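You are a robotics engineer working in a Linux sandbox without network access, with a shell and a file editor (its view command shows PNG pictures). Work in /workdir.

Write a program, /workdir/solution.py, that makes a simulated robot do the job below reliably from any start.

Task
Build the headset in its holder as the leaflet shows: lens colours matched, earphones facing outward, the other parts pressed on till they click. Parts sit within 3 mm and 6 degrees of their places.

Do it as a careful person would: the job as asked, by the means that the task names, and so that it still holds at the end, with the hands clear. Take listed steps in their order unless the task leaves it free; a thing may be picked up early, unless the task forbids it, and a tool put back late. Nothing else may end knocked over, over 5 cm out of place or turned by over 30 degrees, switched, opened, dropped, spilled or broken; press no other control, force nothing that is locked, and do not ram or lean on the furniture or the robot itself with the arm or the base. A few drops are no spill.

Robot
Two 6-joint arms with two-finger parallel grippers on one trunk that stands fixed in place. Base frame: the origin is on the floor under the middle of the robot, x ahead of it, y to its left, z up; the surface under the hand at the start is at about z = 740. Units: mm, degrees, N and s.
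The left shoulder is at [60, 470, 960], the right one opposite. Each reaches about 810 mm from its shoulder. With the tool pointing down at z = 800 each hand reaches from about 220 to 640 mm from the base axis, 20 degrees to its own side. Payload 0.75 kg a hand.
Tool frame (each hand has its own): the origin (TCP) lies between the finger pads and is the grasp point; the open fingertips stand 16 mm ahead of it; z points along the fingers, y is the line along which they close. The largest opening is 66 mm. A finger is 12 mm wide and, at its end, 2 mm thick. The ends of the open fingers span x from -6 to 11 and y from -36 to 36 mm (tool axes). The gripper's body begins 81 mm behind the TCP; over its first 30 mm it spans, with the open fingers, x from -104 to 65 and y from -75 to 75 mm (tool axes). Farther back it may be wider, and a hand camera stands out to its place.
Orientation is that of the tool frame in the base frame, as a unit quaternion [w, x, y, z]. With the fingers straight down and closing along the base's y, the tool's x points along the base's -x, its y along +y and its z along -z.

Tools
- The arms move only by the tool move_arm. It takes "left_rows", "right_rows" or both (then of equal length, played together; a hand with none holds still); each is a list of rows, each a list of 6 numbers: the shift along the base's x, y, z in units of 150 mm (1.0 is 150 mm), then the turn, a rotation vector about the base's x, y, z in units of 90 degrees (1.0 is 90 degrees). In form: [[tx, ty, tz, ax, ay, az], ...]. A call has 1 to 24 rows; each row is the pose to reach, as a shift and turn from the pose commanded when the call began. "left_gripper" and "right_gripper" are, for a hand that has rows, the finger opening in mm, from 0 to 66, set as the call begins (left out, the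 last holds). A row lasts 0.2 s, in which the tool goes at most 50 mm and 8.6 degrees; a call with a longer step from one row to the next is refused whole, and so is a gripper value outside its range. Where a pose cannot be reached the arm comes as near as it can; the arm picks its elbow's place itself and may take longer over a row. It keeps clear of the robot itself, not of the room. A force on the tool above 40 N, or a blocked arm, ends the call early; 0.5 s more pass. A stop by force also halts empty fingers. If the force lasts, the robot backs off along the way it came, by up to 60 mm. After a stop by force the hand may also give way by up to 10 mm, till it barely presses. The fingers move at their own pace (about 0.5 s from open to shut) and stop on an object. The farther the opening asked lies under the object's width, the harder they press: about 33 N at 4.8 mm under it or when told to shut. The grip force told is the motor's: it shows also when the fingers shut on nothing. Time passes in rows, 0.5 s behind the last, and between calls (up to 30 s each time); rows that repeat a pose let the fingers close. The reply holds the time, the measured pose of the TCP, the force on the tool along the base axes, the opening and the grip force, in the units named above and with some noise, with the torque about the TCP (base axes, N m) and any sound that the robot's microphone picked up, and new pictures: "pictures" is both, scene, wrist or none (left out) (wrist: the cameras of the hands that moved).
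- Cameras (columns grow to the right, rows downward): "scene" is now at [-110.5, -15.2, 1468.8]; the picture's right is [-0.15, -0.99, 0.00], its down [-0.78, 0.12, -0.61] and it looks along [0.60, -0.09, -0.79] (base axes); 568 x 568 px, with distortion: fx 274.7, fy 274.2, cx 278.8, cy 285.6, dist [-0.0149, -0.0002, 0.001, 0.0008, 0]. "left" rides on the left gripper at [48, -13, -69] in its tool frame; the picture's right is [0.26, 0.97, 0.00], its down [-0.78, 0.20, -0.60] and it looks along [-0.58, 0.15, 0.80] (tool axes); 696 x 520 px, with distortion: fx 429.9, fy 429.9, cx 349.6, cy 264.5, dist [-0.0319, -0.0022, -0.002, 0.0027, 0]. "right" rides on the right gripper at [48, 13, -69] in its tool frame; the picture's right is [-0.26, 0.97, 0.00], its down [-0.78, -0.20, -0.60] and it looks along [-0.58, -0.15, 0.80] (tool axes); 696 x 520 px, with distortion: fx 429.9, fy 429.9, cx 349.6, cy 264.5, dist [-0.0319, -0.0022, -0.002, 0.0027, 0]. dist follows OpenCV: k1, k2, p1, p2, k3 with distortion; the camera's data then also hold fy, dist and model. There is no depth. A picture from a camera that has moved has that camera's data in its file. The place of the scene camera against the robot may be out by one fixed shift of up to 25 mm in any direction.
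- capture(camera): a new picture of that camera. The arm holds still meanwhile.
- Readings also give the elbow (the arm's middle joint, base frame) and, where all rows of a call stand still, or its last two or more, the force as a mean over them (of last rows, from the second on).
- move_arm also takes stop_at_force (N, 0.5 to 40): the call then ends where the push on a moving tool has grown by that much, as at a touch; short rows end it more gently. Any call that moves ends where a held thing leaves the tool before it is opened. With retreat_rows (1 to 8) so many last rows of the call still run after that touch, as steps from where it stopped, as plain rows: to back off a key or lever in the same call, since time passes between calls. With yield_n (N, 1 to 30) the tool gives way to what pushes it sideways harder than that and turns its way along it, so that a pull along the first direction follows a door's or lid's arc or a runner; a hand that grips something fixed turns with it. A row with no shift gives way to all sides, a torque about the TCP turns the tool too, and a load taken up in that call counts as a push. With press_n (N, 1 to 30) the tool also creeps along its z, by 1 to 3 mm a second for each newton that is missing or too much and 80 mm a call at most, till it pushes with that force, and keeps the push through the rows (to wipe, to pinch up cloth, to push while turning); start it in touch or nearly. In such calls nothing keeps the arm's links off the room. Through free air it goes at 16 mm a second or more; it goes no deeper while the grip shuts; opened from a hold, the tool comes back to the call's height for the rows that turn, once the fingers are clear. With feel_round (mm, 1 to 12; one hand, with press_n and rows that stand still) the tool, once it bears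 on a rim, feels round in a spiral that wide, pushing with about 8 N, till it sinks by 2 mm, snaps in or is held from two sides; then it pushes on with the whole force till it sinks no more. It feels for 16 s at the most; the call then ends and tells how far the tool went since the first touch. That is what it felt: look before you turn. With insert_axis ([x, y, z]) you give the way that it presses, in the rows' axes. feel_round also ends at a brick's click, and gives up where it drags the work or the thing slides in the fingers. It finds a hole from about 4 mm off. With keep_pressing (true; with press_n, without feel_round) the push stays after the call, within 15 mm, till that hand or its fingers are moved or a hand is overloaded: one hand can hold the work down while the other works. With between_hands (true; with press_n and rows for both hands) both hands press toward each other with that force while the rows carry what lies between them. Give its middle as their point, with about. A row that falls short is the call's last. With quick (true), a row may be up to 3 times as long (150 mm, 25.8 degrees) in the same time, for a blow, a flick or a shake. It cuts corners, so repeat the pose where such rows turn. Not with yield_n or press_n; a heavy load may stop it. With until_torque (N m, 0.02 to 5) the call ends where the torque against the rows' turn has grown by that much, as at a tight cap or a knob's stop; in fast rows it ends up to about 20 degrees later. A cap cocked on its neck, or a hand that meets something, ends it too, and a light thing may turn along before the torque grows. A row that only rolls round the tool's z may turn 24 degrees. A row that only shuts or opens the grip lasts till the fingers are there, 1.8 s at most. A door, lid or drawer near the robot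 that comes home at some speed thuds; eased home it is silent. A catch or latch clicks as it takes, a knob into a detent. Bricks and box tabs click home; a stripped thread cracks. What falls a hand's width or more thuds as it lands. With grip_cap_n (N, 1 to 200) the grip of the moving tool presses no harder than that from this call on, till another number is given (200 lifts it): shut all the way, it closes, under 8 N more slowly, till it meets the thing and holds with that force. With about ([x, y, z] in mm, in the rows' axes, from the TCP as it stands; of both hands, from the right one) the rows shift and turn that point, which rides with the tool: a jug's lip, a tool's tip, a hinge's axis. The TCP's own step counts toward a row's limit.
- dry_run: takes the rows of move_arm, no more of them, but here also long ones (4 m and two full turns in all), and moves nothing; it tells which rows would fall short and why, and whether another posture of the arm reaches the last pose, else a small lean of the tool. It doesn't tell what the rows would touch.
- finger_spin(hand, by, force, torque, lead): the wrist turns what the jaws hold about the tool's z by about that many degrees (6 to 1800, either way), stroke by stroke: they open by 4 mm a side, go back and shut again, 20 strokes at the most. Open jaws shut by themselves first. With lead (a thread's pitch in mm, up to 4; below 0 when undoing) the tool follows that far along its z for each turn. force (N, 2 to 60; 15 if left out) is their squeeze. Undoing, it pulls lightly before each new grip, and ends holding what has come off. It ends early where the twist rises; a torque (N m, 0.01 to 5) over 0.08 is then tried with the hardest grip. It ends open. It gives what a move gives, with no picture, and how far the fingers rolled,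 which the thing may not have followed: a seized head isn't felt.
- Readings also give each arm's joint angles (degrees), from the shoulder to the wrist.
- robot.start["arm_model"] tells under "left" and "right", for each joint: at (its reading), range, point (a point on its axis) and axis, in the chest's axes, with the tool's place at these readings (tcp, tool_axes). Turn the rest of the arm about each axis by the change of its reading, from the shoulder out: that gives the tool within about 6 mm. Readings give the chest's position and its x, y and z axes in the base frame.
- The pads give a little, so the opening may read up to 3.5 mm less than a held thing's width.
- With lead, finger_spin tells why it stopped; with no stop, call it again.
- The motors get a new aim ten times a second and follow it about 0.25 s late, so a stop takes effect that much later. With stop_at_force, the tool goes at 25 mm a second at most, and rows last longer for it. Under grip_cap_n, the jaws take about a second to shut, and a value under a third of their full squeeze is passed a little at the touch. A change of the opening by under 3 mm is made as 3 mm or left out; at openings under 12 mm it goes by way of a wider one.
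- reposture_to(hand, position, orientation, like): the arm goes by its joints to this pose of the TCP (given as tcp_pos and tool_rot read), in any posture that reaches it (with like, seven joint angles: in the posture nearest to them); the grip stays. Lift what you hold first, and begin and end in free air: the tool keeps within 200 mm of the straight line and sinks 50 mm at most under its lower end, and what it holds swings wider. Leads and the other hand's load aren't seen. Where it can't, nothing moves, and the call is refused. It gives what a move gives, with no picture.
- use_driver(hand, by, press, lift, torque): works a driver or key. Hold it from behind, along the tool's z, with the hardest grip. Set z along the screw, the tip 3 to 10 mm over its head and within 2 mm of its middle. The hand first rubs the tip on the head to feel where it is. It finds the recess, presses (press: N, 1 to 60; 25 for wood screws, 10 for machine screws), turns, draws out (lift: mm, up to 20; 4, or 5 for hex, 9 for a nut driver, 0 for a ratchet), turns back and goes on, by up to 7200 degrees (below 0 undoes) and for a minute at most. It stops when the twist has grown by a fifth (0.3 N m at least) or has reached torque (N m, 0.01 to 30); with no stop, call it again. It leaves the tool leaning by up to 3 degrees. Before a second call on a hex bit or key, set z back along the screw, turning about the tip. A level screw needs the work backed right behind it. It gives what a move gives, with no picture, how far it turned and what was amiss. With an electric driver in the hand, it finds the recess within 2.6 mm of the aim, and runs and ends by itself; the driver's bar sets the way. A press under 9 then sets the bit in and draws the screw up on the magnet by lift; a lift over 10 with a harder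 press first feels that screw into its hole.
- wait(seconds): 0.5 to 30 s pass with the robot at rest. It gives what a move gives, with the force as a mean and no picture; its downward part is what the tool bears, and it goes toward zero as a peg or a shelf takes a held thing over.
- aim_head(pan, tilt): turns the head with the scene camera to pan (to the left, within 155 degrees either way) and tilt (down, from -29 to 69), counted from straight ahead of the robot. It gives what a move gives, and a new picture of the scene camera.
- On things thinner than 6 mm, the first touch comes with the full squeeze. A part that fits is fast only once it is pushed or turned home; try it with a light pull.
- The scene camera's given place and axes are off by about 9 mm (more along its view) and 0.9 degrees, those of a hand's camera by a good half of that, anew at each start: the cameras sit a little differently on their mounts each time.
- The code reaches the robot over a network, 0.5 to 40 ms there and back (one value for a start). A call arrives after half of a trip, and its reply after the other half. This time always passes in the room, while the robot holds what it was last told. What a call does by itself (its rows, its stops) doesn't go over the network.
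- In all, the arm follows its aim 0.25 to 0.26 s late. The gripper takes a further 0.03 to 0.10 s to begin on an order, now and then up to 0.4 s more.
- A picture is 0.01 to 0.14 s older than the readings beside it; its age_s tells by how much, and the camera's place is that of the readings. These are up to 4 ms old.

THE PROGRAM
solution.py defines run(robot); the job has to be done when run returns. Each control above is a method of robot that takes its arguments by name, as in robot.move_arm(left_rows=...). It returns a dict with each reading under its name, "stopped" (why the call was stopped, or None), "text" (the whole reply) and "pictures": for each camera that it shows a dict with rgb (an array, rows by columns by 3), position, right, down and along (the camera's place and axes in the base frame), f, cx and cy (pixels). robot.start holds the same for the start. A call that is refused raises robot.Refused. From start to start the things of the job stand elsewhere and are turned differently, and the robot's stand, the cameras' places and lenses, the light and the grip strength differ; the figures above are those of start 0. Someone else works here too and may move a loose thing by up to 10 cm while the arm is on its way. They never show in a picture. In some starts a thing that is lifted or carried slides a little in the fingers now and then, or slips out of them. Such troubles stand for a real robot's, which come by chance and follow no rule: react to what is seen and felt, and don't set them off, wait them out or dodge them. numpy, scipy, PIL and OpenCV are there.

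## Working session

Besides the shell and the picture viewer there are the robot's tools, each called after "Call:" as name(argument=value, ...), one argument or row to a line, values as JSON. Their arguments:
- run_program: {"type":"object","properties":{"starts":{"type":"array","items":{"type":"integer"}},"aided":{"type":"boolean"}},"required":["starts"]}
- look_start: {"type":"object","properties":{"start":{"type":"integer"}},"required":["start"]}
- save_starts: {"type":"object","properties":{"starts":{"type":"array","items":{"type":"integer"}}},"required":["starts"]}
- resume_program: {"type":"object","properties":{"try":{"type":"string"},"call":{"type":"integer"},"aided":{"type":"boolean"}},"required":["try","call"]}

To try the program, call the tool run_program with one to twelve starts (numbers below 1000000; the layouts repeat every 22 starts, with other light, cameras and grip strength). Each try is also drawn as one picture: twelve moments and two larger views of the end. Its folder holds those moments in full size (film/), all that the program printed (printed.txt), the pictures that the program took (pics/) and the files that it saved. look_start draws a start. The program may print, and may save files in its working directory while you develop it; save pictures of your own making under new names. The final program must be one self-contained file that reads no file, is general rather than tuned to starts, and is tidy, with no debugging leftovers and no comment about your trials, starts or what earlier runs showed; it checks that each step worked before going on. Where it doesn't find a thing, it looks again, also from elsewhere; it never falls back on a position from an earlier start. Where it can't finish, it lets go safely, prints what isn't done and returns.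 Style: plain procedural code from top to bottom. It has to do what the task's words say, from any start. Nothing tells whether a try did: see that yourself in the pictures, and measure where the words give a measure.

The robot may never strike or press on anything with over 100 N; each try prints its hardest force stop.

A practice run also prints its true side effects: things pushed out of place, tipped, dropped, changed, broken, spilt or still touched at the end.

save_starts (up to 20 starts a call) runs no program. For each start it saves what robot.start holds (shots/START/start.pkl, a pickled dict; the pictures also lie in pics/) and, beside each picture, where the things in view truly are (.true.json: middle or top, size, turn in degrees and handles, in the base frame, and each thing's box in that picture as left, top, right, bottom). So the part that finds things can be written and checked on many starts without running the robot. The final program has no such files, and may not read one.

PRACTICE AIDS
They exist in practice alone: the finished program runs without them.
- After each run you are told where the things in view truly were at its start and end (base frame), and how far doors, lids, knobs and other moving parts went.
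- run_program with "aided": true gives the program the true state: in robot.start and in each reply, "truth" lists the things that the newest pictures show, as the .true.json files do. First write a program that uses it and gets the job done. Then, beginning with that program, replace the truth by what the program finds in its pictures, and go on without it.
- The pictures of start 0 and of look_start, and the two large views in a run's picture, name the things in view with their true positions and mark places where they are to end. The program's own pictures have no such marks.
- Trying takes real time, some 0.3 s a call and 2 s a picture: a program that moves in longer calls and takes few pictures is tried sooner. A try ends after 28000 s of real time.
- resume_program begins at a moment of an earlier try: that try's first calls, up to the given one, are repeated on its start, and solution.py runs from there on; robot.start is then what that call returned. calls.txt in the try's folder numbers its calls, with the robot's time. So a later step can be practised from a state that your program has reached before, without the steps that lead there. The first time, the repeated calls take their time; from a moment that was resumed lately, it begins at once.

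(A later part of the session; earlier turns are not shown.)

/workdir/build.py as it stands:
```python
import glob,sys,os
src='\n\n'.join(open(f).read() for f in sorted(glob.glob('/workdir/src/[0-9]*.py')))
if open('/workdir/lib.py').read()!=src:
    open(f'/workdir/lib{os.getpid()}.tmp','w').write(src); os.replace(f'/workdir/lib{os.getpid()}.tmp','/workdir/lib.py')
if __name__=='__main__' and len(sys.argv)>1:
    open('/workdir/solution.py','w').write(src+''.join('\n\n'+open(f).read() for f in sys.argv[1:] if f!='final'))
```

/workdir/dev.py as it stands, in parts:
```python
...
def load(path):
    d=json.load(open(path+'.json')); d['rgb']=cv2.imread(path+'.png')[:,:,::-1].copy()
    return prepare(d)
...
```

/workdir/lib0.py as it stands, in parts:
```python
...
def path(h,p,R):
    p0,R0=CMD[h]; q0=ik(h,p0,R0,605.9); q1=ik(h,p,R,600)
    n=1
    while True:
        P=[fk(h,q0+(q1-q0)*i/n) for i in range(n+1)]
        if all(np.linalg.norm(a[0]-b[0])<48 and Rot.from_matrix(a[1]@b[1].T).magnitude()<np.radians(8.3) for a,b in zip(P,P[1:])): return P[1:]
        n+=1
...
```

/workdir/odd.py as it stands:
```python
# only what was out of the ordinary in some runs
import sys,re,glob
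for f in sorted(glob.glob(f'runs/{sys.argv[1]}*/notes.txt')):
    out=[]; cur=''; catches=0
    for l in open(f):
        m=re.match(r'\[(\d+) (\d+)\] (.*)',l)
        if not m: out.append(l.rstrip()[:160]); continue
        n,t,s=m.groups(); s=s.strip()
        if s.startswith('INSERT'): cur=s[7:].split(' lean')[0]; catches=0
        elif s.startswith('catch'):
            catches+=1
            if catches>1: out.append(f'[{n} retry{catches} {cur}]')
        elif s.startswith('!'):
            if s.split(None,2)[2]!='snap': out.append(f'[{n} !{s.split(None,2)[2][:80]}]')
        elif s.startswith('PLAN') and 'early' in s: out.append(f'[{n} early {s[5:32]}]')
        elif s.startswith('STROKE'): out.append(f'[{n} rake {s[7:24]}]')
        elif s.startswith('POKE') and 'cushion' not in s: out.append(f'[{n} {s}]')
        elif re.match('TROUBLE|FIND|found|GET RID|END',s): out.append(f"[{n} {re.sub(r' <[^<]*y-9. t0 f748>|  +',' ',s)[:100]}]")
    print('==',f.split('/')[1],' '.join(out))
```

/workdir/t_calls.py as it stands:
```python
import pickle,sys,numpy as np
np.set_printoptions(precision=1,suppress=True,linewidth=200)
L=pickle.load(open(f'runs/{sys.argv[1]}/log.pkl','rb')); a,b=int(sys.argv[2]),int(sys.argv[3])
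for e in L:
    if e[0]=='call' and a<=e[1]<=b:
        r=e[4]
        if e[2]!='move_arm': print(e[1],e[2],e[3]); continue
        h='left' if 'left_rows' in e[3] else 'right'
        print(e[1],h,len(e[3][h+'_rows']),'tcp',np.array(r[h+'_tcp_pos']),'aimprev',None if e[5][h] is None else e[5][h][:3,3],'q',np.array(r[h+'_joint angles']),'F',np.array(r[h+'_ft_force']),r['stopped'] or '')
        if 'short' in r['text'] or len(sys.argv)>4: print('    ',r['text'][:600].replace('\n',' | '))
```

View /workdir/runs/029_start146/film.png

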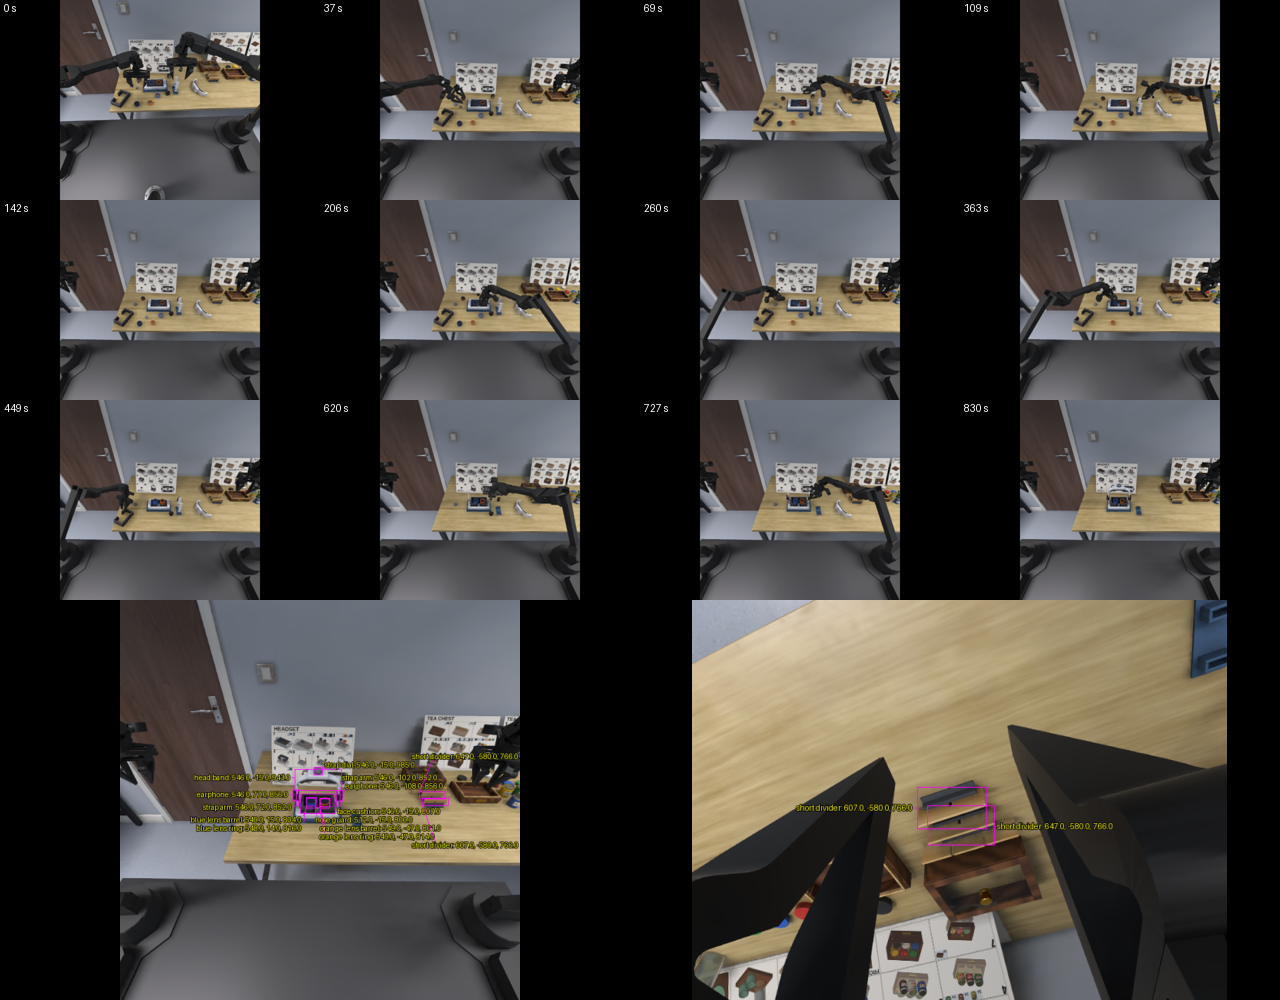

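```bash
cd /workdir; python3 t_calls.py 029_start146 352 365 | cut -c1-220; python3 - <<'EOF'
import pickle,glob,re
for f in sorted(glob.glob('/workdir/runs/0[12]*/log.pkl')):
    if 'out of reach' not in open(f.replace('log.pkl','notes.txt')).read(): continue
    for e in pickle.load(open(f,'rb')):
        if e[0]=='call' and 'short by' in e[4].get('text',''):
            print(f[14:26],e[1],[l for l in e[4]['text'].split('\n') if 'short by' in l],len(e[3].get('left_rows') or e[3].get('right_rows')))
EOF
sed -n 1,40p src/3arm.py; python3 - <<'EOF'
import pickle
s=pickle.load(open('/workdir/shots/0/start.pkl','rb')) if __import__('os').path.exists('/workdir/shots/0/start.pkl') else None
if s:
    for h in ('left','right'): print(h,[j['range'] for j in s['arm_model'][h]['joints']] if 'joints' in s['arm_model'][h] else s['arm_model'][h])
EOF
```

```text
352 right 7 tcp [539.5  70.5 881.2] aimprev [536.3  75.2 892.7] q [ 37.   68.    0.   32.2  66.5  51.1 -85.7] F [-7.7 -7.1 13.1] 
353 right 7 tcp [537.6  70.1 881. ] aimprev [533.8  71.6 867.5] q [ 37.2  67.2   0.   33.6  66.6  50.7 -87. ] F [-5.3 -5.9 16.7] 
354 right 7 tcp [538.   70.  880.9] aimprev [531.2  68.1 850.3] q [ 37.2  67.3   0.   33.2  65.9  50.7 -86.2] F [-8.7 -7.  21.8] 
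355 right 7 tcp [537.9  69.6 879.3] aimprev [528.7  64.7 833.5] q [ 37.1  66.9   0.   34.6  67.2  50.2 -88.2] F [12.4 10.9 23.9] 
     clock: 569.6 | left_tcp_pos: [354.2, 497.6, 1090.2] | left_tool_rot: [0.045, -0.047, 0.998, 0.005] | left_ft_force: [0.5, 0.6, 0.9] | left_ft_torque: [0.0, 0.02, -0.08] | left_gripper_width: 0.0 | left_gripper_force
356 left 1 tcp [ 354.2  497.6 1090.3] aimprev [ 352.8  497.9 1098.7] q [ -5.2 -15.3   0.  100.6  -0.3  89.5   0.2] F [ 1.6  0.7 -0.5] 
357 right 1 tcp [537.9  69.5 879.3] aimprev [540.3  72.  901.6] q [ 37.1  66.9   0.   34.6  67.3  50.2 -88.3] F [10.4  9.7 23.8] 
358 right 1 tcp [534.4  62.5 845.6] aimprev [540.3  72.  901.6] q [ 36.9  68.7   0.   35.9  66.   50.4 -88.6] F [ 1.7  1.8 14.2] 
359 right 5 tcp [516.7  28.  831.5] aimprev [540.3  72.  901.6] q [ 35.2  60.8   0.   53.1  69.1  50.1 -98.9] F [17.7 25.4  4.6] 
360 capture {'camera': 'right'}
361 right 24 tcp [ 525.3 -195.7  871.5] aimprev [539.7  15.3 897. ] q [19.5 31.   0.  90.9 47.2 44.8 58.4] F [-6.1 -2.   1.8] stopped in row 23 (right hand): the force on the tool passed its limit at 40 N (the readings a
362 left 1 tcp [ 354.3  497.7 1090.5] aimprev [ 355.1  497.8 1095.7] q [ -5.2 -15.3   0.  100.7  -0.3  89.4   0.2] F [ 0.1 -0.3 -0.2] 
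363 right 1 tcp [ 525.8 -195.1  871.6] aimprev [ 529.3 -193.9  884.2] q [19.5 31.2  0.  90.7 47.2 44.8 58.4] F [-6.4 -1.7  1.2] 
364 right 1 tcp [ 529.5 -194.6  875.3] aimprev [ 529.3 -193.9  884.2] q [19.4 31.1  0.  90.3 47.7 44.6 58.2] F [-0.7 -1.   1.4] 
365 right 4 tcp [ 523.2 -221.3  901.3] aimprev [ 529.3 -193.9  884.2] q [16.5 26.4  0.  92.8 46.2 48.2 58.3] F [ 7.6  1.4 -1.7] 
011_start0/l 2 ['right hand out of reach, approached as far as the arm can: row 7 (row 7: joint 5 at its end (1 is at the shoulder); short by 36.0 mm and 1.0 degrees)'] 20
014_start2/l 372 ['right hand out of reach, approached as far as the arm can: row 3 (row 3: the arm is stretched; short by 4.0 mm and 4.0 degrees)'] 8
027_start140 91 ['right hand out of reach, approached as far as the arm can: row 9 (row 9: the arm is stretched; short by 5.0 mm and 8.0 degrees)'] 24
029_start146 355 ['right hand out of reach, approached as far as the arm can: row 6 (row 6: joint 2 at its end (1 is at the shoulder); short by 7.0 mm and 1.0 degrees)'] 7
# ---------------------------------------------------------------- the arms

HANDS = ("left", "right")
SHOULDER = {"left": np.array([60, 470, 960.0]), "right": np.array([60, -470, 960.0])}
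MIRROR = {"left": np.array([-1, 1, 1, -1, 1, -1]), "right": np.ones(6)}
UPPER_ARM, FOREARM, HAND_LENGTH, ELBOW_BEND = 305.94, 300.0, 199.7, 11.31


def links(hand, q):
    """The frames of the six joints and of the tool, counted from the shoulder."""
    q = q * MIRROR[hand]
    steps = [turn("z", q[0]), turn("y", q[1] + ELBOW_BEND), pose(UPPER_ARM * Z) @ turn("y", q[2] - ELBOW_BEND),
             pose(FOREARM * Z) @ turn("z", q[3]), turn("y", q[4]), turn("z", q[5]), pose(HAND_LENGTH * Z)]
    return np.array(list(itertools.accumulate(steps, np.matmul)))


def read_pose(hand, q):
    """The pose that the robot tells for these joint angles."""
    return pose(SHOULDER[hand]) @ links(hand, q)[6]


def joint_slopes(hand, q, point=None):
    """The nudge of the tool, or of a point that rides with it, for one degree at each joint."""
    frames = links(hand, q)
    axes = frames[range(6), :3, [2, 1, 1, 2, 1, 2]] * MIRROR[hand][:, None]
    lever = (frames[6, :3, 3] if point is None else point) - frames[:6, :3, 3]
    return np.c_[np.radians(np.cross(axes, lever)), axes].T


def angles_for(hand, T):
    """Joint angles for one or many tool poses counted from the shoulder; out of reach, the elbow is straight."""
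    wrist = T[..., :3, 3] - HAND_LENGTH * T[..., :3, 2]
    d = np.clip(norm(wrist), 50, UPPER_ARM + FOREARM - 0.1)
    swing, slope = np.arctan2(wrist[..., 1], wrist[..., 0]), np.arctan2(norm(wrist[..., :2]), wrist[..., 2])
    upper = slope - np.arccos((UPPER_ARM ** 2 + d ** 2 - FOREARM ** 2) / (2 * UPPER_ARM * d))
    fore = slope + np.arccos((FOREARM ** 2 + d ** 2 - UPPER_ARM ** 2) / (2 * FOREARM * d))
    c, s, cf, sf = np.cos(swing), np.sin(swing), np.cos(fore), np.sin(fore)
    W = np.stack([c * cf, s * cf, -sf, -s, c, 0 * c, c * sf, s * sf, cf], -1).reshape(c.shape + (3, 3)) @ T[..., :3, :3]
    q = np.stack([swing, upper, fore - upper, np.arctan2(W[..., 1, 2], W[..., 0, 2]), np.arccos(np.clip(W[..., 2, 2], -1, 1)),
                  np.arctan2(W[..., 2, 1], -W[..., 2, 0])], -1)
left {'at': [54.8, 30.34, 0.01, 63.44, 0.04, 87.64, 54.42], 'range': [[-175.0, 175.0], [-104.0, 70.0], [0.0, 0.0], [2.0, 178.0], [-175.0, 175.0], [-105.0, 126.0], [-175.0, 175.0]], 'point': [[60.0, 470.0, -48.0], [60.0, 470.0, 0.0], [60.0, 470.0, 0.0], [177.0, 304.2, 228.8], [292.0, 141.1, 215.6], [349.5, 59.5, 209.0], [348.0, 61.6, 104.3]], 'axis': [[0.0, 0.0, -1.0], [0.8172, 0.5764, 0.0], [0.0, 0.0, 0.0], [0.8172, 0.5764, 0.0], [-0.5751, 0.8154, 0.066], [0.8171, 0.5764, -0.0007], [0.0148, -0.0198, 0.9997]], 'slides': [False, False, False, False, False, False, False], 'tcp': [346.6, 63.5, 9.4], 'tool_axes': [[-0.9999, 0.0056, 0.0142], [0.0059, 0.9998, 0.0198], [-0.014, 0.0198, -0.9997]]}
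right {'at': [21.95, 4.9, 0.0, 86.44, 0.1, 89.83, 21.78], 'range': [[-175.0, 175.0], [-104.0, 70.0], [0.0, 0.0], [2.0, 178.0], [-175.0, 175.0], [-105.0, 126.0], [-175.0, 175.0]], 'point': [[60.0, -470.0, -48.0], [60.0, -470.0, 0.0], [60.0, -470.0, 0.0], [138.8, -438.2, 293.8], [324.3, -363.5, 289.1], [417.0, -326.1, 286.8], [414.9, -326.8, 182.1]], 'axis': [[0.0, 0.0, 1.0], [-0.3738, 0.9275, 0.0], [0.0, 0.0, 0.0], [-0.3738, 0.9275, 0.0], [0.9272, 0.3737, -0.0233], [-0.3738, 0.9275, 0.0017], [-0.0196, -0.0061, -0.9998]], 'slides': [False, False, False, False, False, False, False], 'tcp': [413.1, -327.3, 87.1], 'tool_axes': [[-0.9998, -0.0021, 0.0188], [-0.0022, 1.0, -0.006], [-0.0188, -0.0061, -0.9998]]}
```

```bash
cd /workdir; python3 odd.py 029 | sed 's/\[[0-9]* FIND [^]]*\]\] \[[0-9]* found[^]]*\] tilt [0-9]*\]//g' | cut -c1-420; grep -v '] obs' runs/029_start142/notes.txt | sed -n '/MARK build face/,/MARK build left strap/p' | cut -c1-130; grep '] obs' runs/029_start146/notes.txt | awk -F'[][ ]' '$2>=345 && $2<=385' | cut -c1-330
```

```text
== 029_start126  [45 early right earphone 5.07 right 1] [485 END {'clicks': 10, 'pops': 0}]
== 029_start141   [50 early right earphone 5.18 right 1] [491 END {'clicks': 10, 'pops': 0}]
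== 029_start142  [283 retry2 face cushion right] [303 retry3 face cushion right] [321 retry4 face cushion right] [334 TROUBLE the face cushion doesn't go in] [337 GET RID face cushion]   [491 retry2 left earphone right] [615 END {'clicks': 10, 'pops': 0}]
== 029_start143  [81 TROUBLE the nose guard isn't where it was]  [493 END {'clicks': 10, 'pops': 0}]
== 029_start144   [54 early strap dial 10.92 left 1447 ] [575 END {'clicks': 10, 'pops': 0}]
== 029_start145 [47 FIND orange lens barrel unknown] [88 found [432. 208. 753.] tilt 0] [88 early left earphone 5.1 right 13 ] [522 END {'clicks': 10, 'pops': 0}]
== 029_start146  [43 early right earphone 6.2 right 17] [196 !stopped in row 5 (left hand): the force on the tool passed its limit at 40 N (th] [196 TROUBLE the left arm stopped: stopped in row 5 (left hand): the force on the tool passed its limit a]  [206 POKE orange lens barrel] [355 TROUBLE the right arm stopped: out of reach] [361 !stopped in row 23 (right hand): the force on the tool passed its limit at 40 N (] 
== 029_start147  [43 early strap dial inf left 0 body ] [43 rake strap dial (np.fl]  [534 END {'clicks': 10, 'pops': 0}]
== 029_start148  [45 early right earphone 5.04 right 1] [472 retry2 strap dial left] [490 END {'clicks': 10, 'pops': 0}]
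== 029_start149    [456 END {'clicks': 10, 'pops': 0}]
== 029_start150  [45 rake nose guard (np.fl]  [295 TROUBLE the face cushion doesn't go in] [298 GET RID face cushion]  [552 END {'clicks': 10, 'pops': 0}]
== 029_start151  [49 rake blue lens ring (n]  [89 early strap dial 7.42 right 2120 ] [363 TROUBLE the left arm has no free way]  [583 END {'clicks': 10, 'pops': 0}]
[234 377] MARK build face cushion
[234 377] PLAN face cushion 3.98 left 110 None [320.  60. 740.] 
[234 377] TAKE face cushion left 110 lean 15
[245 396]  grip 0.66 8.1 [542. 149. 792.]  
[247 400]  grip 0.68 8.1 [323.  49. 794.]  
[252 406]  let go [320.  61. 757.]  
[253 406] PLAN face cushion 1.77 right 178 body [ 0.  0. 48.] 
[253 406] TAKE face cushion right 178 lean 15
[263 422]  grip 0.76 8.1 [325.  53. 792.]  
[263 422] INSERT face cushion right lean 16 [ 31.  54.  51.  16.  70. -65.]
[265 427]  grip 0.53 9.5 [ 2.  -4.5 36.2  3.3 -2.9  0.6]  
[265 427]  catch [-1. -1.]
[270 435]   bear r 6 [ 4.  3. 12.] [ 4.1  3.1  9.4  1.3 -2.1  0. ]  
[271 438]   bear r 6 [4. 3. 5.] [ 0.  -1.   6.5  1.  -2.1  0.1]  
[272 440]   bear r 8 [-8. -5. 12.] [ 0.2 -1.4  8.  -0.1 -0.4  0.1]  
[273 440]  grip 0.48 11.1 [ 0.5 -1.3  7.9 -1.2 -1.8 -0.8]  
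[274 444]   bear r 7 [-7. -6. 13.] [ 2.3 -0.4  8.5 -0.1 -0.7 -0.2]  
[275 446]   bear r 6 [-8. -8.  9.] [ 2.2 -0.2  8.7 -0.  -0.6 -0.3]  
[276 446]  grip 0.52 11.1 [ 1.3 -2.6  9.9 -1.1 -0.6 -0.5]  
[278 449]  grip 0.53 11.1 [-2.3 -1.9 11.6 -0.2  0.  -0. ]  
[283 465]  BESIDE [-1.6  4.5  8.4  3.6  2.8 -0.5]  
[283 465]  catch [1. 1.]
[288 472]   bear r 6 [-4. -3.  6.] [-2.3 -2.8  5.3 -0.9  1.3  0. ]  
[289 474]   bear r 6 [-11.  -8.   6.] [ 3.   1.8  4.4 -0.9  1.1 -0.4]  
[290 476]   bear r 8 [8. 6. 6.] [ 2.4  2.   2.  -0.1 -0.3 -0.2]  
[291 476]  grip 0.44 11.1 [ 1.8 -0.2  4.1 -4.3 -3.4 -0.6]  
[292 480]   bear r 7 [-11.  -6.  10.] [ 1.   1.1  5.4 -0.  -0.7 -0. ]  
[293 482]   bear r 6 [-3. -3.  8.] [ 0.9  1.1  5.5  0.1 -0.8 -0.1]  
[294 482]  grip 0.49 11.2 [ 1.8 -2.6  6.3 -3.  -1.8 -0. ]  
[296 484]  grip 0.53 11.2 [-0.9  0.6 17.4  1.3  0.3  0.1]  
[303 505]  BESIDE [-0.3  3.6 18.   3.6  1.7 -0.7]  
[303 505]  catch [-1. -1.]
[308 511]   bear r 6 [-9. -6.  9.] [ 6.   4.9  8.6  1.3 -2.  -0. ]  
[309 513]   bear r 6 [10.  7.  6.] [ 0.2 -0.9  5.9  1.  -2.2 -0.1]  
[310 515]   bear r 8 [-8. -4. 11.] [ 0.  -1.8  6.6 -0.2 -0.4 -0.1]  
[311 515]  grip 0.46 11.2 [ 1.5 -0.   5.5 -3.2 -2.3  0.5]  
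[312 519]   bear r 7 [-4. -2. 10.] [ 1.   2.4  5.2  0.2 -0.5  0.3]  
[313 521]   bear r 6 [-7. -4.  6.] [ 0.8  2.3  4.9  0.4 -0.7  0.2]  
[314 521]  grip 0.5 11.2 [ 0.9  1.6  4.6 -0.7 -1.4  0.5]  
[316 523]  grip 0.52 11.2 [-1.  -2.9 13.2 -0.3 -0.1 -0.3]  
[321 540]  BESIDE [-1.2 -5.4 17.3  2.   3.3 -0.1]  
[321 540]  catch [-1.  1.]
[326 546]   bear r 6 [-8. -4.  6.] [ 3.1 -5.1  4.4 -1.1 -1.8  0.2]  
[327 548]   bear r 6 [10.  3.  2.] [ 0.4  0.6  3.  -0.8 -2.1 -0.3]  
[328 550]   bear r 8 [-5. -5.  6.] [ 0.4  0.8  2.9  0.3 -0.6  0. ]  
[329 550]  grip 0.48 11.1 [ 0.5 -0.6  3.1 -2.7 -2.  -0.6]  
[330 554]   bear r 7 [-9. -7. 11.] [ 1.1  0.2  3.5 -0.  -0.8  0.3]  
[331 556]   bear r 6 [-8. -5.  8.] [ 0.9  0.   3.5  0.1 -0.8  0.4]  
[332 556]  grip 0.5 11.2 [ 0.9 -1.8  4.1 -2.4 -1.6  0.3]  
[334 558]  grip 0.55 11.2 [ 0.9 -3.8 13.1  0.2  0.5  0.2]  
[334 558] TROUBLE the face cushion doesn't go in
[337 562] GET RID face cushion
[339 566]  grip 0.41 11.2 [ 322. -210.  792.]  
[344 573]  let go [ 321. -210.  756.]  
[345 573] FIND face cushion [ 320. -208.  758.]  
[349 579]  found [ 320. -208.  759.]   tilt 0
[349 579] MARK build face cushion
[349 579] PLAN face cushion 1.89 right 110 body [ 0.  0. 48.] 
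[349 579] TAKE face cushion right 110 lean 15
[358 590]  grip 0.63 8.1 [ 318. -201.  797.]  
[358 590] INSERT face cushion right lean 16 [ 31.  53.  52.  16.  70. 114.]
[360 594]  grip 0.31 9.9 [-2.5 -0.1 26.4 -0.2  0.6  0.1]  
[365 607]  BESIDE [-0.8 -0.2 26.5 -0.2  0.5  0. ]  
[365 607]  catch [1. 1.]
[369 613]   bear r 6 [-4. -1.  4.] [-2.1 -1.6  3.5 -1.1  1.2  0.3]  
[370 615]   bear r 6 [-1. -1.  4.] [ 1.8  1.2  1.6 -1.2  1.2  0. ]  
[371 618]   bear r 8 [9. 6. 4.] [ 1.8  1.1  0.2 -0.1 -0.1 -0. ]  
[372 618]  grip 0.39 11.1 [ 0.4  0.4  0.4 -0.1 -0.1  0. ]  
[373 623]   bear r 7 [-9. -5.  8.] [ 0.4  0.1 -0.  -0.1 -0.3  0.4]  
[374 624]   bear r 6 [-8. -6.  7.] [ 0.5  0.2 -0.  -0.1 -0.3  0.3]  
[375 624]  grip 0.46 11.1 [ 2.8  0.3  0.9  1.9 -4.2 -0.1]  
[377 632]  let go [ 2.8  0.8  1.   2.  -4.1 -0.2]  
[378 632] FIND face cushion [ 503. -114.  807.]  
[382 638]  found [ 504. -115.  809.]   tilt 0
[382 638] POKE face cushion
[387 652]   bear l 5 [-2.  3.  7.] [ 503. -114.  808.]  
[392 661]   bear r 5 [ 1. -1.  7.] [ 503. -114.  808.]  
[393 663]   ! move_arm snap 
[393 663]   bear l 10 [-8.  9. 15.] [ 503. -114.  808.]  
[394 665]   bear l 6 [-2.  2. 10.] [ 503. -114.  808.]  
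[395 667]   bear r 6 [ 1. -1. 10.] [ 503. -114.  808.]  
[397 670] MARK build left strap arm
[349 558] obs right camera {'left strap arm': 0.73}
[360 573] obs right camera {'blue lens ring': 0.08, 'orange lens ri': 0.12, 'body': 0.06, 'nose guard': 0.02, 'left strap arm': 0.17, 'blue lens barr': 0.09, 'face cushion': 0.18}
[367 585] obs right camera {'holder': 0.78, 'face cushion': 0.44, 'body': 0.72, 'right strap ar': 0.63, 'left earphone': 0.81, 'orange lens ri': 0.81, 'head band': 0.77, 'right earphone': 0.78, 'orange lens ba': 0.2}
[369 589] obs right camera {'holder': 0.78, 'body': 0.68, 'right strap ar': 0.79, 'face cushion': 0.46, 'right earphone': 0.8, 'left earphone': 0.74}
[372 597] obs right camera {'holder': 0.78, 'right strap ar': 0.69, 'face cushion': 0.46, 'right earphone': 0.84, 'left earphone': 0.79, 'left strap arm': 0.75, 'body': 0.65, 'orange lens ri': 0.83, 'blue lens ring': 0.33, 'blue lens barr': 0.24, 'orange lens ba': 0.27}
[374 599] obs right camera {'right strap ar': 0.66, 'holder': 0.74, 'face cushion': 0.45, 'left earphone': 0.8, 'right earphone': 0.79, 'left strap arm': 0.67, 'body': 0.64, 'orange lens ri': 0.85, 'blue lens ring': 0.35}
[382 607] obs right camera {'holder': 0.76, 'right strap ar': 0.67, 'left earphone': 0.82, 'right earphone': 0.82, 'body': 0.58}
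[384 612] obs right camera {'right strap ar': 0.72, 'face cushion': 0.69, 'right earphone': 0.76, 'orange lens ri': 0.86, 'body': 0.6, 'holder': 0.77, 'orange lens ba': 0.25}
```

```bash
cd /workdir; cat ov.py | head -40; grep -v '] obs' runs/029_start150/notes.txt | sed -n '/MARK build face/,/MARK build left strap/p' | cut -c1-130 | head -24; grep -v '] obs' runs/029_start151/notes.txt | grep -B8 -A8 'no free way' | cut -c1-130; python3 ov.py v/a.png 029_start142:265:1:1 029_start142:276:1:1 029_start142:280:1:1 029_start142:282:1:1
```

```text
# ov.py out run:call[:refit] ... -> overlays of the belief before (or after refit) at observe calls
from dv import *
import sys
ims=[]; cache={}
for a in sys.argv[2:]:
    run,n,*opt=a.split(':'); n=int(n)
    if run not in cache: cache[run]=load_run(run)
    L,view=cache[run]
    e=[e for e in L if e[0]=='observe' and e[1]==n][0]; restore(e[4]); v=view(n,e[2])
    f=e[5]
    if BELIEF["parent"].get("face cushion") in HANDS: G=BELIEF["pose"]["face cushion"]; MODELS["face cushion"]=cushion_model(inv(G)@np.diag([1,.76,1,1])@G)
    else: MODELS["face cushion"]=PARTS["face cushion"]["model"]
    if "d" in opt: [doubt(held_by(h),SLIP*2,PAD) for h in HANDS if held_by(h)]
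    if 'f' in opt: f=fit_picture(v,e[2],e[3])
    if 'o' in opt: f=observe(v,e[2],e[3])
    im=overlay(v,e[2]) if 'raw' not in opt else np.clip(v['rgb'][...,::-1],0,255).astype(np.uint8)
    if 'g' in opt: im=(255*(im/255.)**.5).astype(np.uint8)
    cv2.putText(im,a,(5,15),0,.5,(0,255,255)); ims.append(im); print(a,{k:round(x,2) for k,x in f.items()})
while len(ims)%2 and len(ims)>1: ims.append(0*ims[0])
cv2.imwrite(sys.argv[1],np.vstack([np.hstack(ims[i:i+2]) for i in range(0,len(ims),2)]))
[268 451] MARK build face cushion
[268 451] PLAN face cushion 2.58 left 182 body [ 0.  0. 48.] 
[268 451] TAKE face cushion left 182 lean 15
[279 465]  grip 0.75 7.9 [443. 284. 796.]  
[279 465] INSERT face cushion left lean 14 [ 35.  59.  41.  10.  74. 122.]
[282 472]  grip 0.52 9.7 [ 2.4 -2.2 32.3 -1.8 -0.6  0.3]  
[282 472]  catch [-1.  1.]
[287 480]   bear l 6 [-0.  0. 13.] [ 4.8 -2.8 10.1 -1.3 -2.1 -0.1]  
[288 482]   bear l 6 [ 6. -4.  4.] [ 0.2  1.1  7.2 -1.1 -1.9 -0.1]  
[289 484]   bear l 8 [-6.  5. 10.] [ 0.2  1.4  6.9  0.2 -0.   0.2]  
[290 484]  grip 0.46 10.8 [ 0.6  0.5  5.6 -2.1 -0.8  0.2]  
[291 490]   bear l 7 [-7.  5.  6.] [ 1.6  0.3  6.3  0.  -0.1  0.2]  
[292 492]   bear l 6 [ 9. -6.  7.] [ 1.3  0.6  5.9 -0.2 -0.3  0. ]  
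[293 492]  grip 0.47 10.8 [ 1.1 -0.6  6.2 -2.1 -0.5 -0.1]  
[295 496]  grip 0.41 10.8 [-3.6 -1.2 13.8 -0.2 -0.1  0.1]  
[295 496] TROUBLE the face cushion doesn't go in
[298 501] GET RID face cushion
[301 509]  grip 0.57 10.8 [320. 237. 790.]  
[306 515]  let go [321. 240. 760.]  
[307 515] FIND face cushion [321. 240. 759.]  
[311 520]  found [322. 240. 759.]   tilt 0
[311 520] MARK build face cushion
[311 520] PLAN face cushion 2.8 left 681 body [ 0.  0. 48.] 
[311 520] TAKE face cushion left 681 lean 22
[341 572]  grip 0.71 22.9 [ 0.2 -1.   1.3 -1.  -0.3  0.8]  
[343 575]  let go [ 0.3 -1.   1.4 -1.  -0.4  1. ]  
[344 575] MARK build right strap arm
[344 575] PLAN right strap arm 0.9 right 14 body [  0. -87.  48.] 
[344 575] TAKE right strap arm right 14 lean 14
[355 589]  grip 0.54 4.8 [ 474. -190.  844.]  
[355 589] INSERT right strap arm right lean 15 [  45.   41.   67.  -12.   62. -128.]
[358 599]  grip 0.67 4.8 [-0.8 -0.3 40.3 -0.2  0.8 -0.2]  
[363 610] TROUBLE the left arm has no free way
[370 624] PUT BACK right strap arm
[370 624] INSERT right strap arm right lean 14 [ 28.  34.  88.  16.  53. 113.]
[373 633]  grip 0.54 4.8 [-0.6 -2.4 46.1 -0.8  0.1 -1.3]  
[379 648]  BESIDE [-1.4 -2.8 44.  -0.9  0.3 -1.2]  
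[379 648]  catch [1. 1.]
[383 652]   bear r 4 [-0. -1.  3.] [-0.5 -3.  18.  -6.3  5.9  0.1]  
[384 655]   bear r 4 [-7. -5.  0.] [ 0.6  0.3 14.4 -6.5  6.7 -0. ]  
[385 657]   bear r 6 [ 8.  5. -3.] [-0.6 -0.6  9.4 -0.4  0.7  0.2]  
029_start142:265:1:1 {'body': 0.79, 'blue lens ring': 0.81, 'blue lens barrel': 0.57, 'orange lens ring': 0.78, 'face cushion': 0.38, 'nose guard': 0.34}
029_start142:276:1:1 {'face cushion': 0.52, 'body': 0.76, 'orange lens ring': 0.72, 'holder': 0.73, 'blue lens ring': 0.79, 'blue lens barrel': 0.7, 'orange lens barrel': 0.34}
029_start142:280:1:1 {'face cushion': 0.46, 'body': 0.59, 'holder': 0.82, 'head band': 0.68, 'blue lens ring': 0.84, 'orange lens ring': 0.82, 'nose guard': 0.66, 'blue lens barrel': 0.77, 'right earphone': 0.76, 'orange lens barrel': 0.58}
029_start142:282:1:1 {'face cushion': 0.43, 'body': 0.43, 'holder': 0.71, 'head band': 0.71, 'orange lens ring': 0.76, 'right earphone': 0.79, 'left strap arm': 0.79, 'blue lens ring': 0.85, 'left earphone': 0.81, 'orange lens barrel': 0.15}
```

```bash
cd /workdir; python3 ov.py v/a.png 029_start142:265:o:g 029_start142:276:o:g 029_start142:280:o:g 029_start142:282:o:g >/dev/null; python3 ov.py v/b.png 029_start142:265:raw:g 029_start142:276:raw:g 029_start142:280:raw:g 029_start142:282:raw:g > /dev/null
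```

```text
(no output)
```

View /workdir/v/a.png

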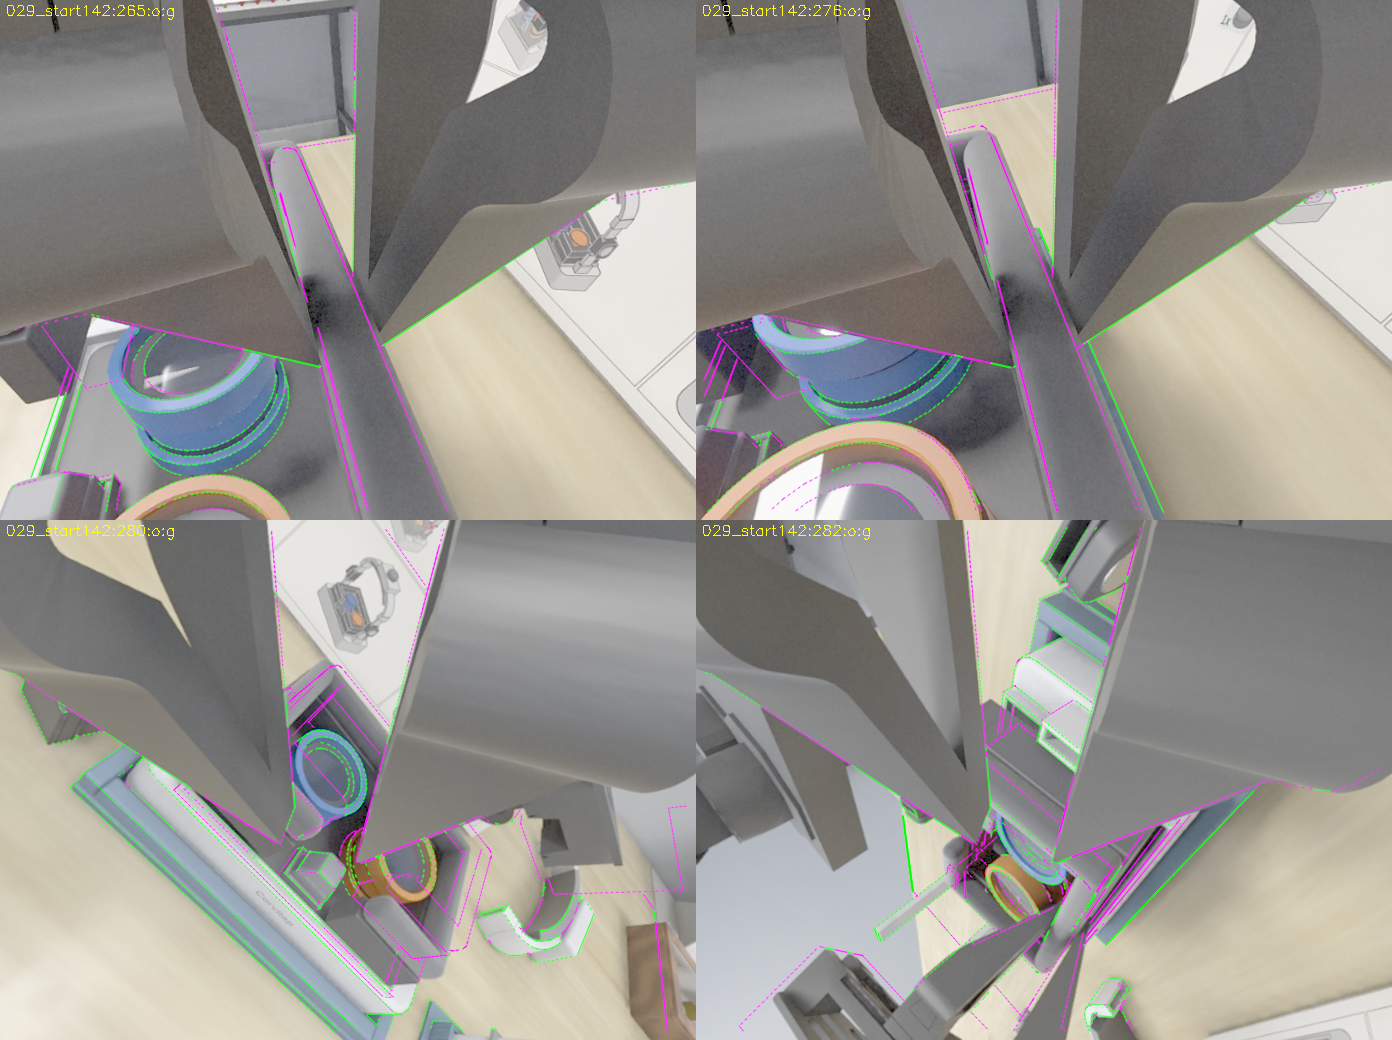

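View /workdir/v/b.png

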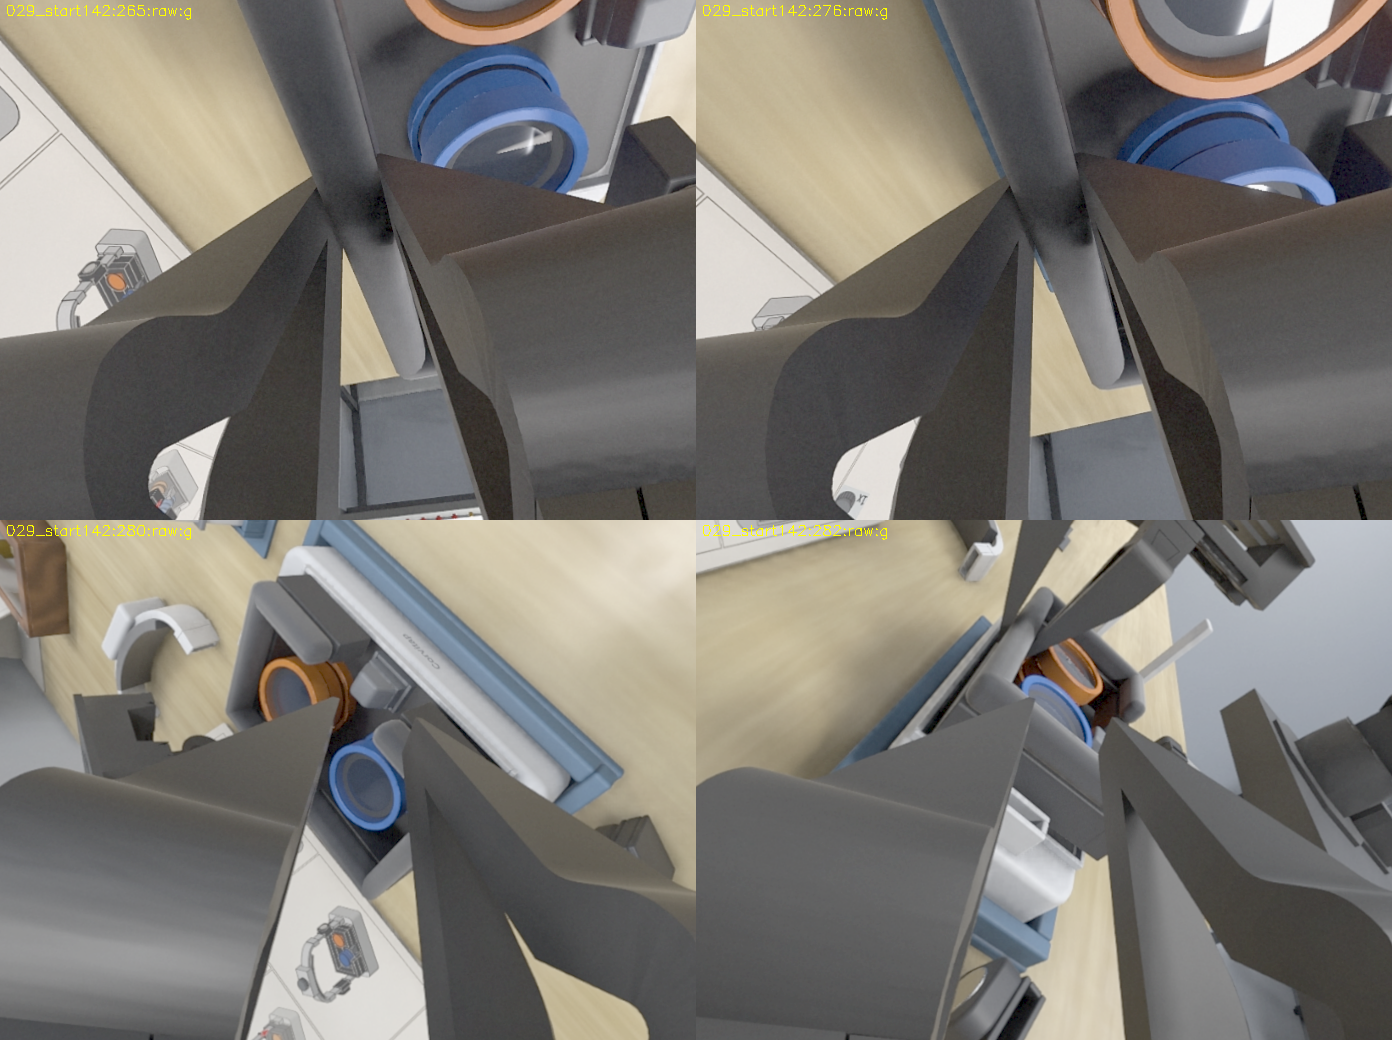

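```bash
cd /workdir; cat dv.py; cat > t_cu.py <<'EOF'
from dv import *
import glob,re,sys
n='face cushion'
for f in sorted(glob.glob('runs/02[459]*/log.pkl'))[:int(sys.argv[1])]:
    run=f.split('/')[1]; L=pickle.load(open(f,'rb'))
    notes=[l for l in open(f.replace('log.pkl','notes.txt')) if '] obs' not in l]
    k=[i for i,l in enumerate(notes) if 'INSERT face' in l][0]; c0=int(notes[k][1:].split()[0]); h=notes[k].split()[5]
    W=[(e[1],round(e[4]['clock']),e[4][h+'_gripper_width'],round(e[4][h+'_tcp_pos'][2])) for e in L if e[0]=='call' and c0-2<=e[1]<=c0+9 and e[2]=='move_arm']
    print(run,W)
EOF
OMP_NUM_THREADS=1 python3 t_cu.py 8
```

```text
import build
from lib import *
import lib,pickle,json,time
from dev import draw,tile
np.set_printoptions(precision=2,suppress=True,linewidth=190)
def shot(s):
    d=pickle.load(open(f'shots/{s}/start.pkl','rb')); T={}
    for c in ['scene','left','right']:
        for t in json.load(open(f'shots/{s}/pics/000_{c}.true.json'))['things']: T[(t['name'],tuple(t['centre']))]=t
    return d,list(T.values())
def overlay(view,cam,names=None,sc=1,crop=None):
    members,scene,up=scene_of(cam)
    e=outline(view,scene,up,[i for i,n in enumerate(members) if n and (names is None or n in names)],5)
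    tr=None
    if len(e['pixels']):
        s,a=edge_matches(view,e,3); tr=pull(s,a,np.zeros(len(s)),1)[1]
    im=draw(view,e,sc,tr,crop)
    return im[::-1,::-1].copy() if cam=='scene camera' else im
def featim(view,rot=True):
    f=view['features']; im=f@np.array([[0,160,0],[255,255,255],[255,0,0],[0,128,255]],np.float32)+(1-view['free'])[...,None]*[60,0,60]
    im=np.clip(im,0,255).astype(np.uint8)
    return im[::-1,::-1].copy() if rot else im
import glob,cv2
def load_run(run):
    """log entries, and for each capture call number its view"""
    L=pickle.load(open(f'runs/{run}/log.pkl','rb'))
    files={c:sorted(glob.glob(f'runs/{run}/pics/*_{c}.png'),key=lambda f:int(f.split('/')[-1].split('_')[0])) for c in('left','right','scene')}
    pics={}
    for e in L:
        if e[0]=='call':
            for c,p in (e[4].get('pictures') or {}).items():
                if files[c]: pics[e[1],c]=(files[c].pop(0),p)
    def view(n,c):
        c=c.split()[0]
        while (n,c) not in pics: n-=1
        f,p=pics[n,c]; return prepare({**p,'rgb':cv2.imread(f)[...,::-1]})
    return L,view
def restore(st):
    B,A=copy.deepcopy(st); B['cov']=B['cov'].astype(float); BELIEF.clear(); BELIEF.update(B); ARM.clear(); ARM.update(A)
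def truths(L,n=10**9):
    T={}
    for e in L:
        if e[0]=='call' and e[1]<=n:
            for t in e[4].get('truth') or []: T[t['name'],tuple(np.round(np.array(t['centre'])/8))]=t
    return list(T.values())
def centre(name):
    p=MODELS[name]['points']; return apply(where(name),(p.min(0)+p.max(0))/2)
def world(s):
    """belief set from the truth of a saved start"""
    d,TR=shot(s); begin_belief(d)
    for h in HANDS: ARM[h]['q']=PARKED.copy()
    b=[t for t in TR if t['name']=='headset body'][0]
    believe('body',None,pose([*b['centre'][:2],740]),[0]*6); believe('holder','body',np.eye(4),[0]*6)
    for n,x in (('left strap arm',-80),('right strap arm',-20)): believe(n,'holder',pose([x,-178,4]),[0]*6)
    l=[t for t in TR if t['name']=='leaflet']
    believe('leaflet',None,pose([*l[0]['centre'][:2],740])@turn('z',l[0]['yaw']+90)@pose([-86,0,0]) if l else pose([b['centre'][0]+200,b['centre'][1],740]),[0]*6)
    for t in TR:
        n=t['name']
        if n=='earphone': n='right earphone' if 'left earphone' in known() else 'left earphone'
        if n in PARTS:
            T=turn('z',t['yaw'])@rests(n)[0]; believe(n,None,pose(np.r_[(t['centre']-middle(n,T))[:2],740])@T,[0]*6)
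    BARE['planes']=ConvexHull([where(n)[:2,3] for n in known() if n!='leaflet']).equations
    return [n for n in PARTS if n not in known()]
def lean_of(T): return int(np.degrees(np.arccos(np.clip(-T[2,2],-1,1))))
024_start110 [(356, 570, 8.2, 778), (357, 572, 8.0, 810), (359, 576, 9.9, 857), (361, 579, 11.1, 834), (363, 581, 11.1, 830), (364, 583, 11.1, 829), (365, 585, 11.1, 828), (366, 588, 11.1, 828)]
024_start111 [(271, 436, 8.2, 778), (272, 437, 8.3, 816), (274, 444, 9.4, 851), (275, 444, 10.9, 848), (277, 448, 11.1, 835), (279, 449, 11.1, 833), (280, 450, 11.1, 832), (281, 453, 10.9, 830), (282, 455, 10.9, 830)]
024_start112 [(242, 367, 8.3, 780), (243, 368, 8.2, 819), (245, 372, 9.8, 858), (247, 375, 11.0, 839), (249, 377, 11.0, 833), (250, 378, 11.0, 833), (251, 380, 11.0, 828), (252, 382, 11.0, 830), (253, 384, 11.0, 829)]
024_start113 [(320, 541, 8.2, 777), (321, 542, 8.2, 812), (323, 546, 9.8, 858), (325, 549, 11.0, 841), (327, 550, 11.0, 837), (328, 553, 11.0, 833), (329, 555, 11.0, 830), (330, 557, 11.0, 828)]
024_start114 [(225, 366, 8.0, 778), (226, 368, 8.0, 813), (228, 372, 8.0, 862), (230, 374, 11.2, 839), (232, 376, 11.2, 835), (233, 376, 11.2, 834), (234, 379, 11.2, 829), (235, 381, 11.2, 828), (236, 383, 11.2, 828)]
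024_start115 [(207, 319, 8.1, 772), (208, 320, 8.1, 809), (210, 325, 9.7, 852), (212, 328, 11.1, 836), (214, 329, 11.1, 830), (215, 332, 11.1, 827), (216, 334, 11.1, 824), (217, 336, 11.1, 822)]
024_start116 [(231, 348, 8.2, 780), (232, 349, 8.2, 818), (234, 353, 9.7, 860), (236, 356, 11.0, 844), (238, 358, 11.0, 840), (239, 358, 11.0, 836), (240, 361, 11.0, 834), (241, 363, 11.0, 833), (242, 365, 11.0, 830)]
024_start117 [(259, 381, 8.1, 775), (260, 382, 8.1, 812), (262, 389, 8.1, 970), (263, 390, 9.6, 856), (265, 393, 11.0, 837), (267, 395, 11.0, 834), (268, 397, 11.0, 831), (269, 399, 11.0, 827), (270, 402, 11.0, 826)]
```

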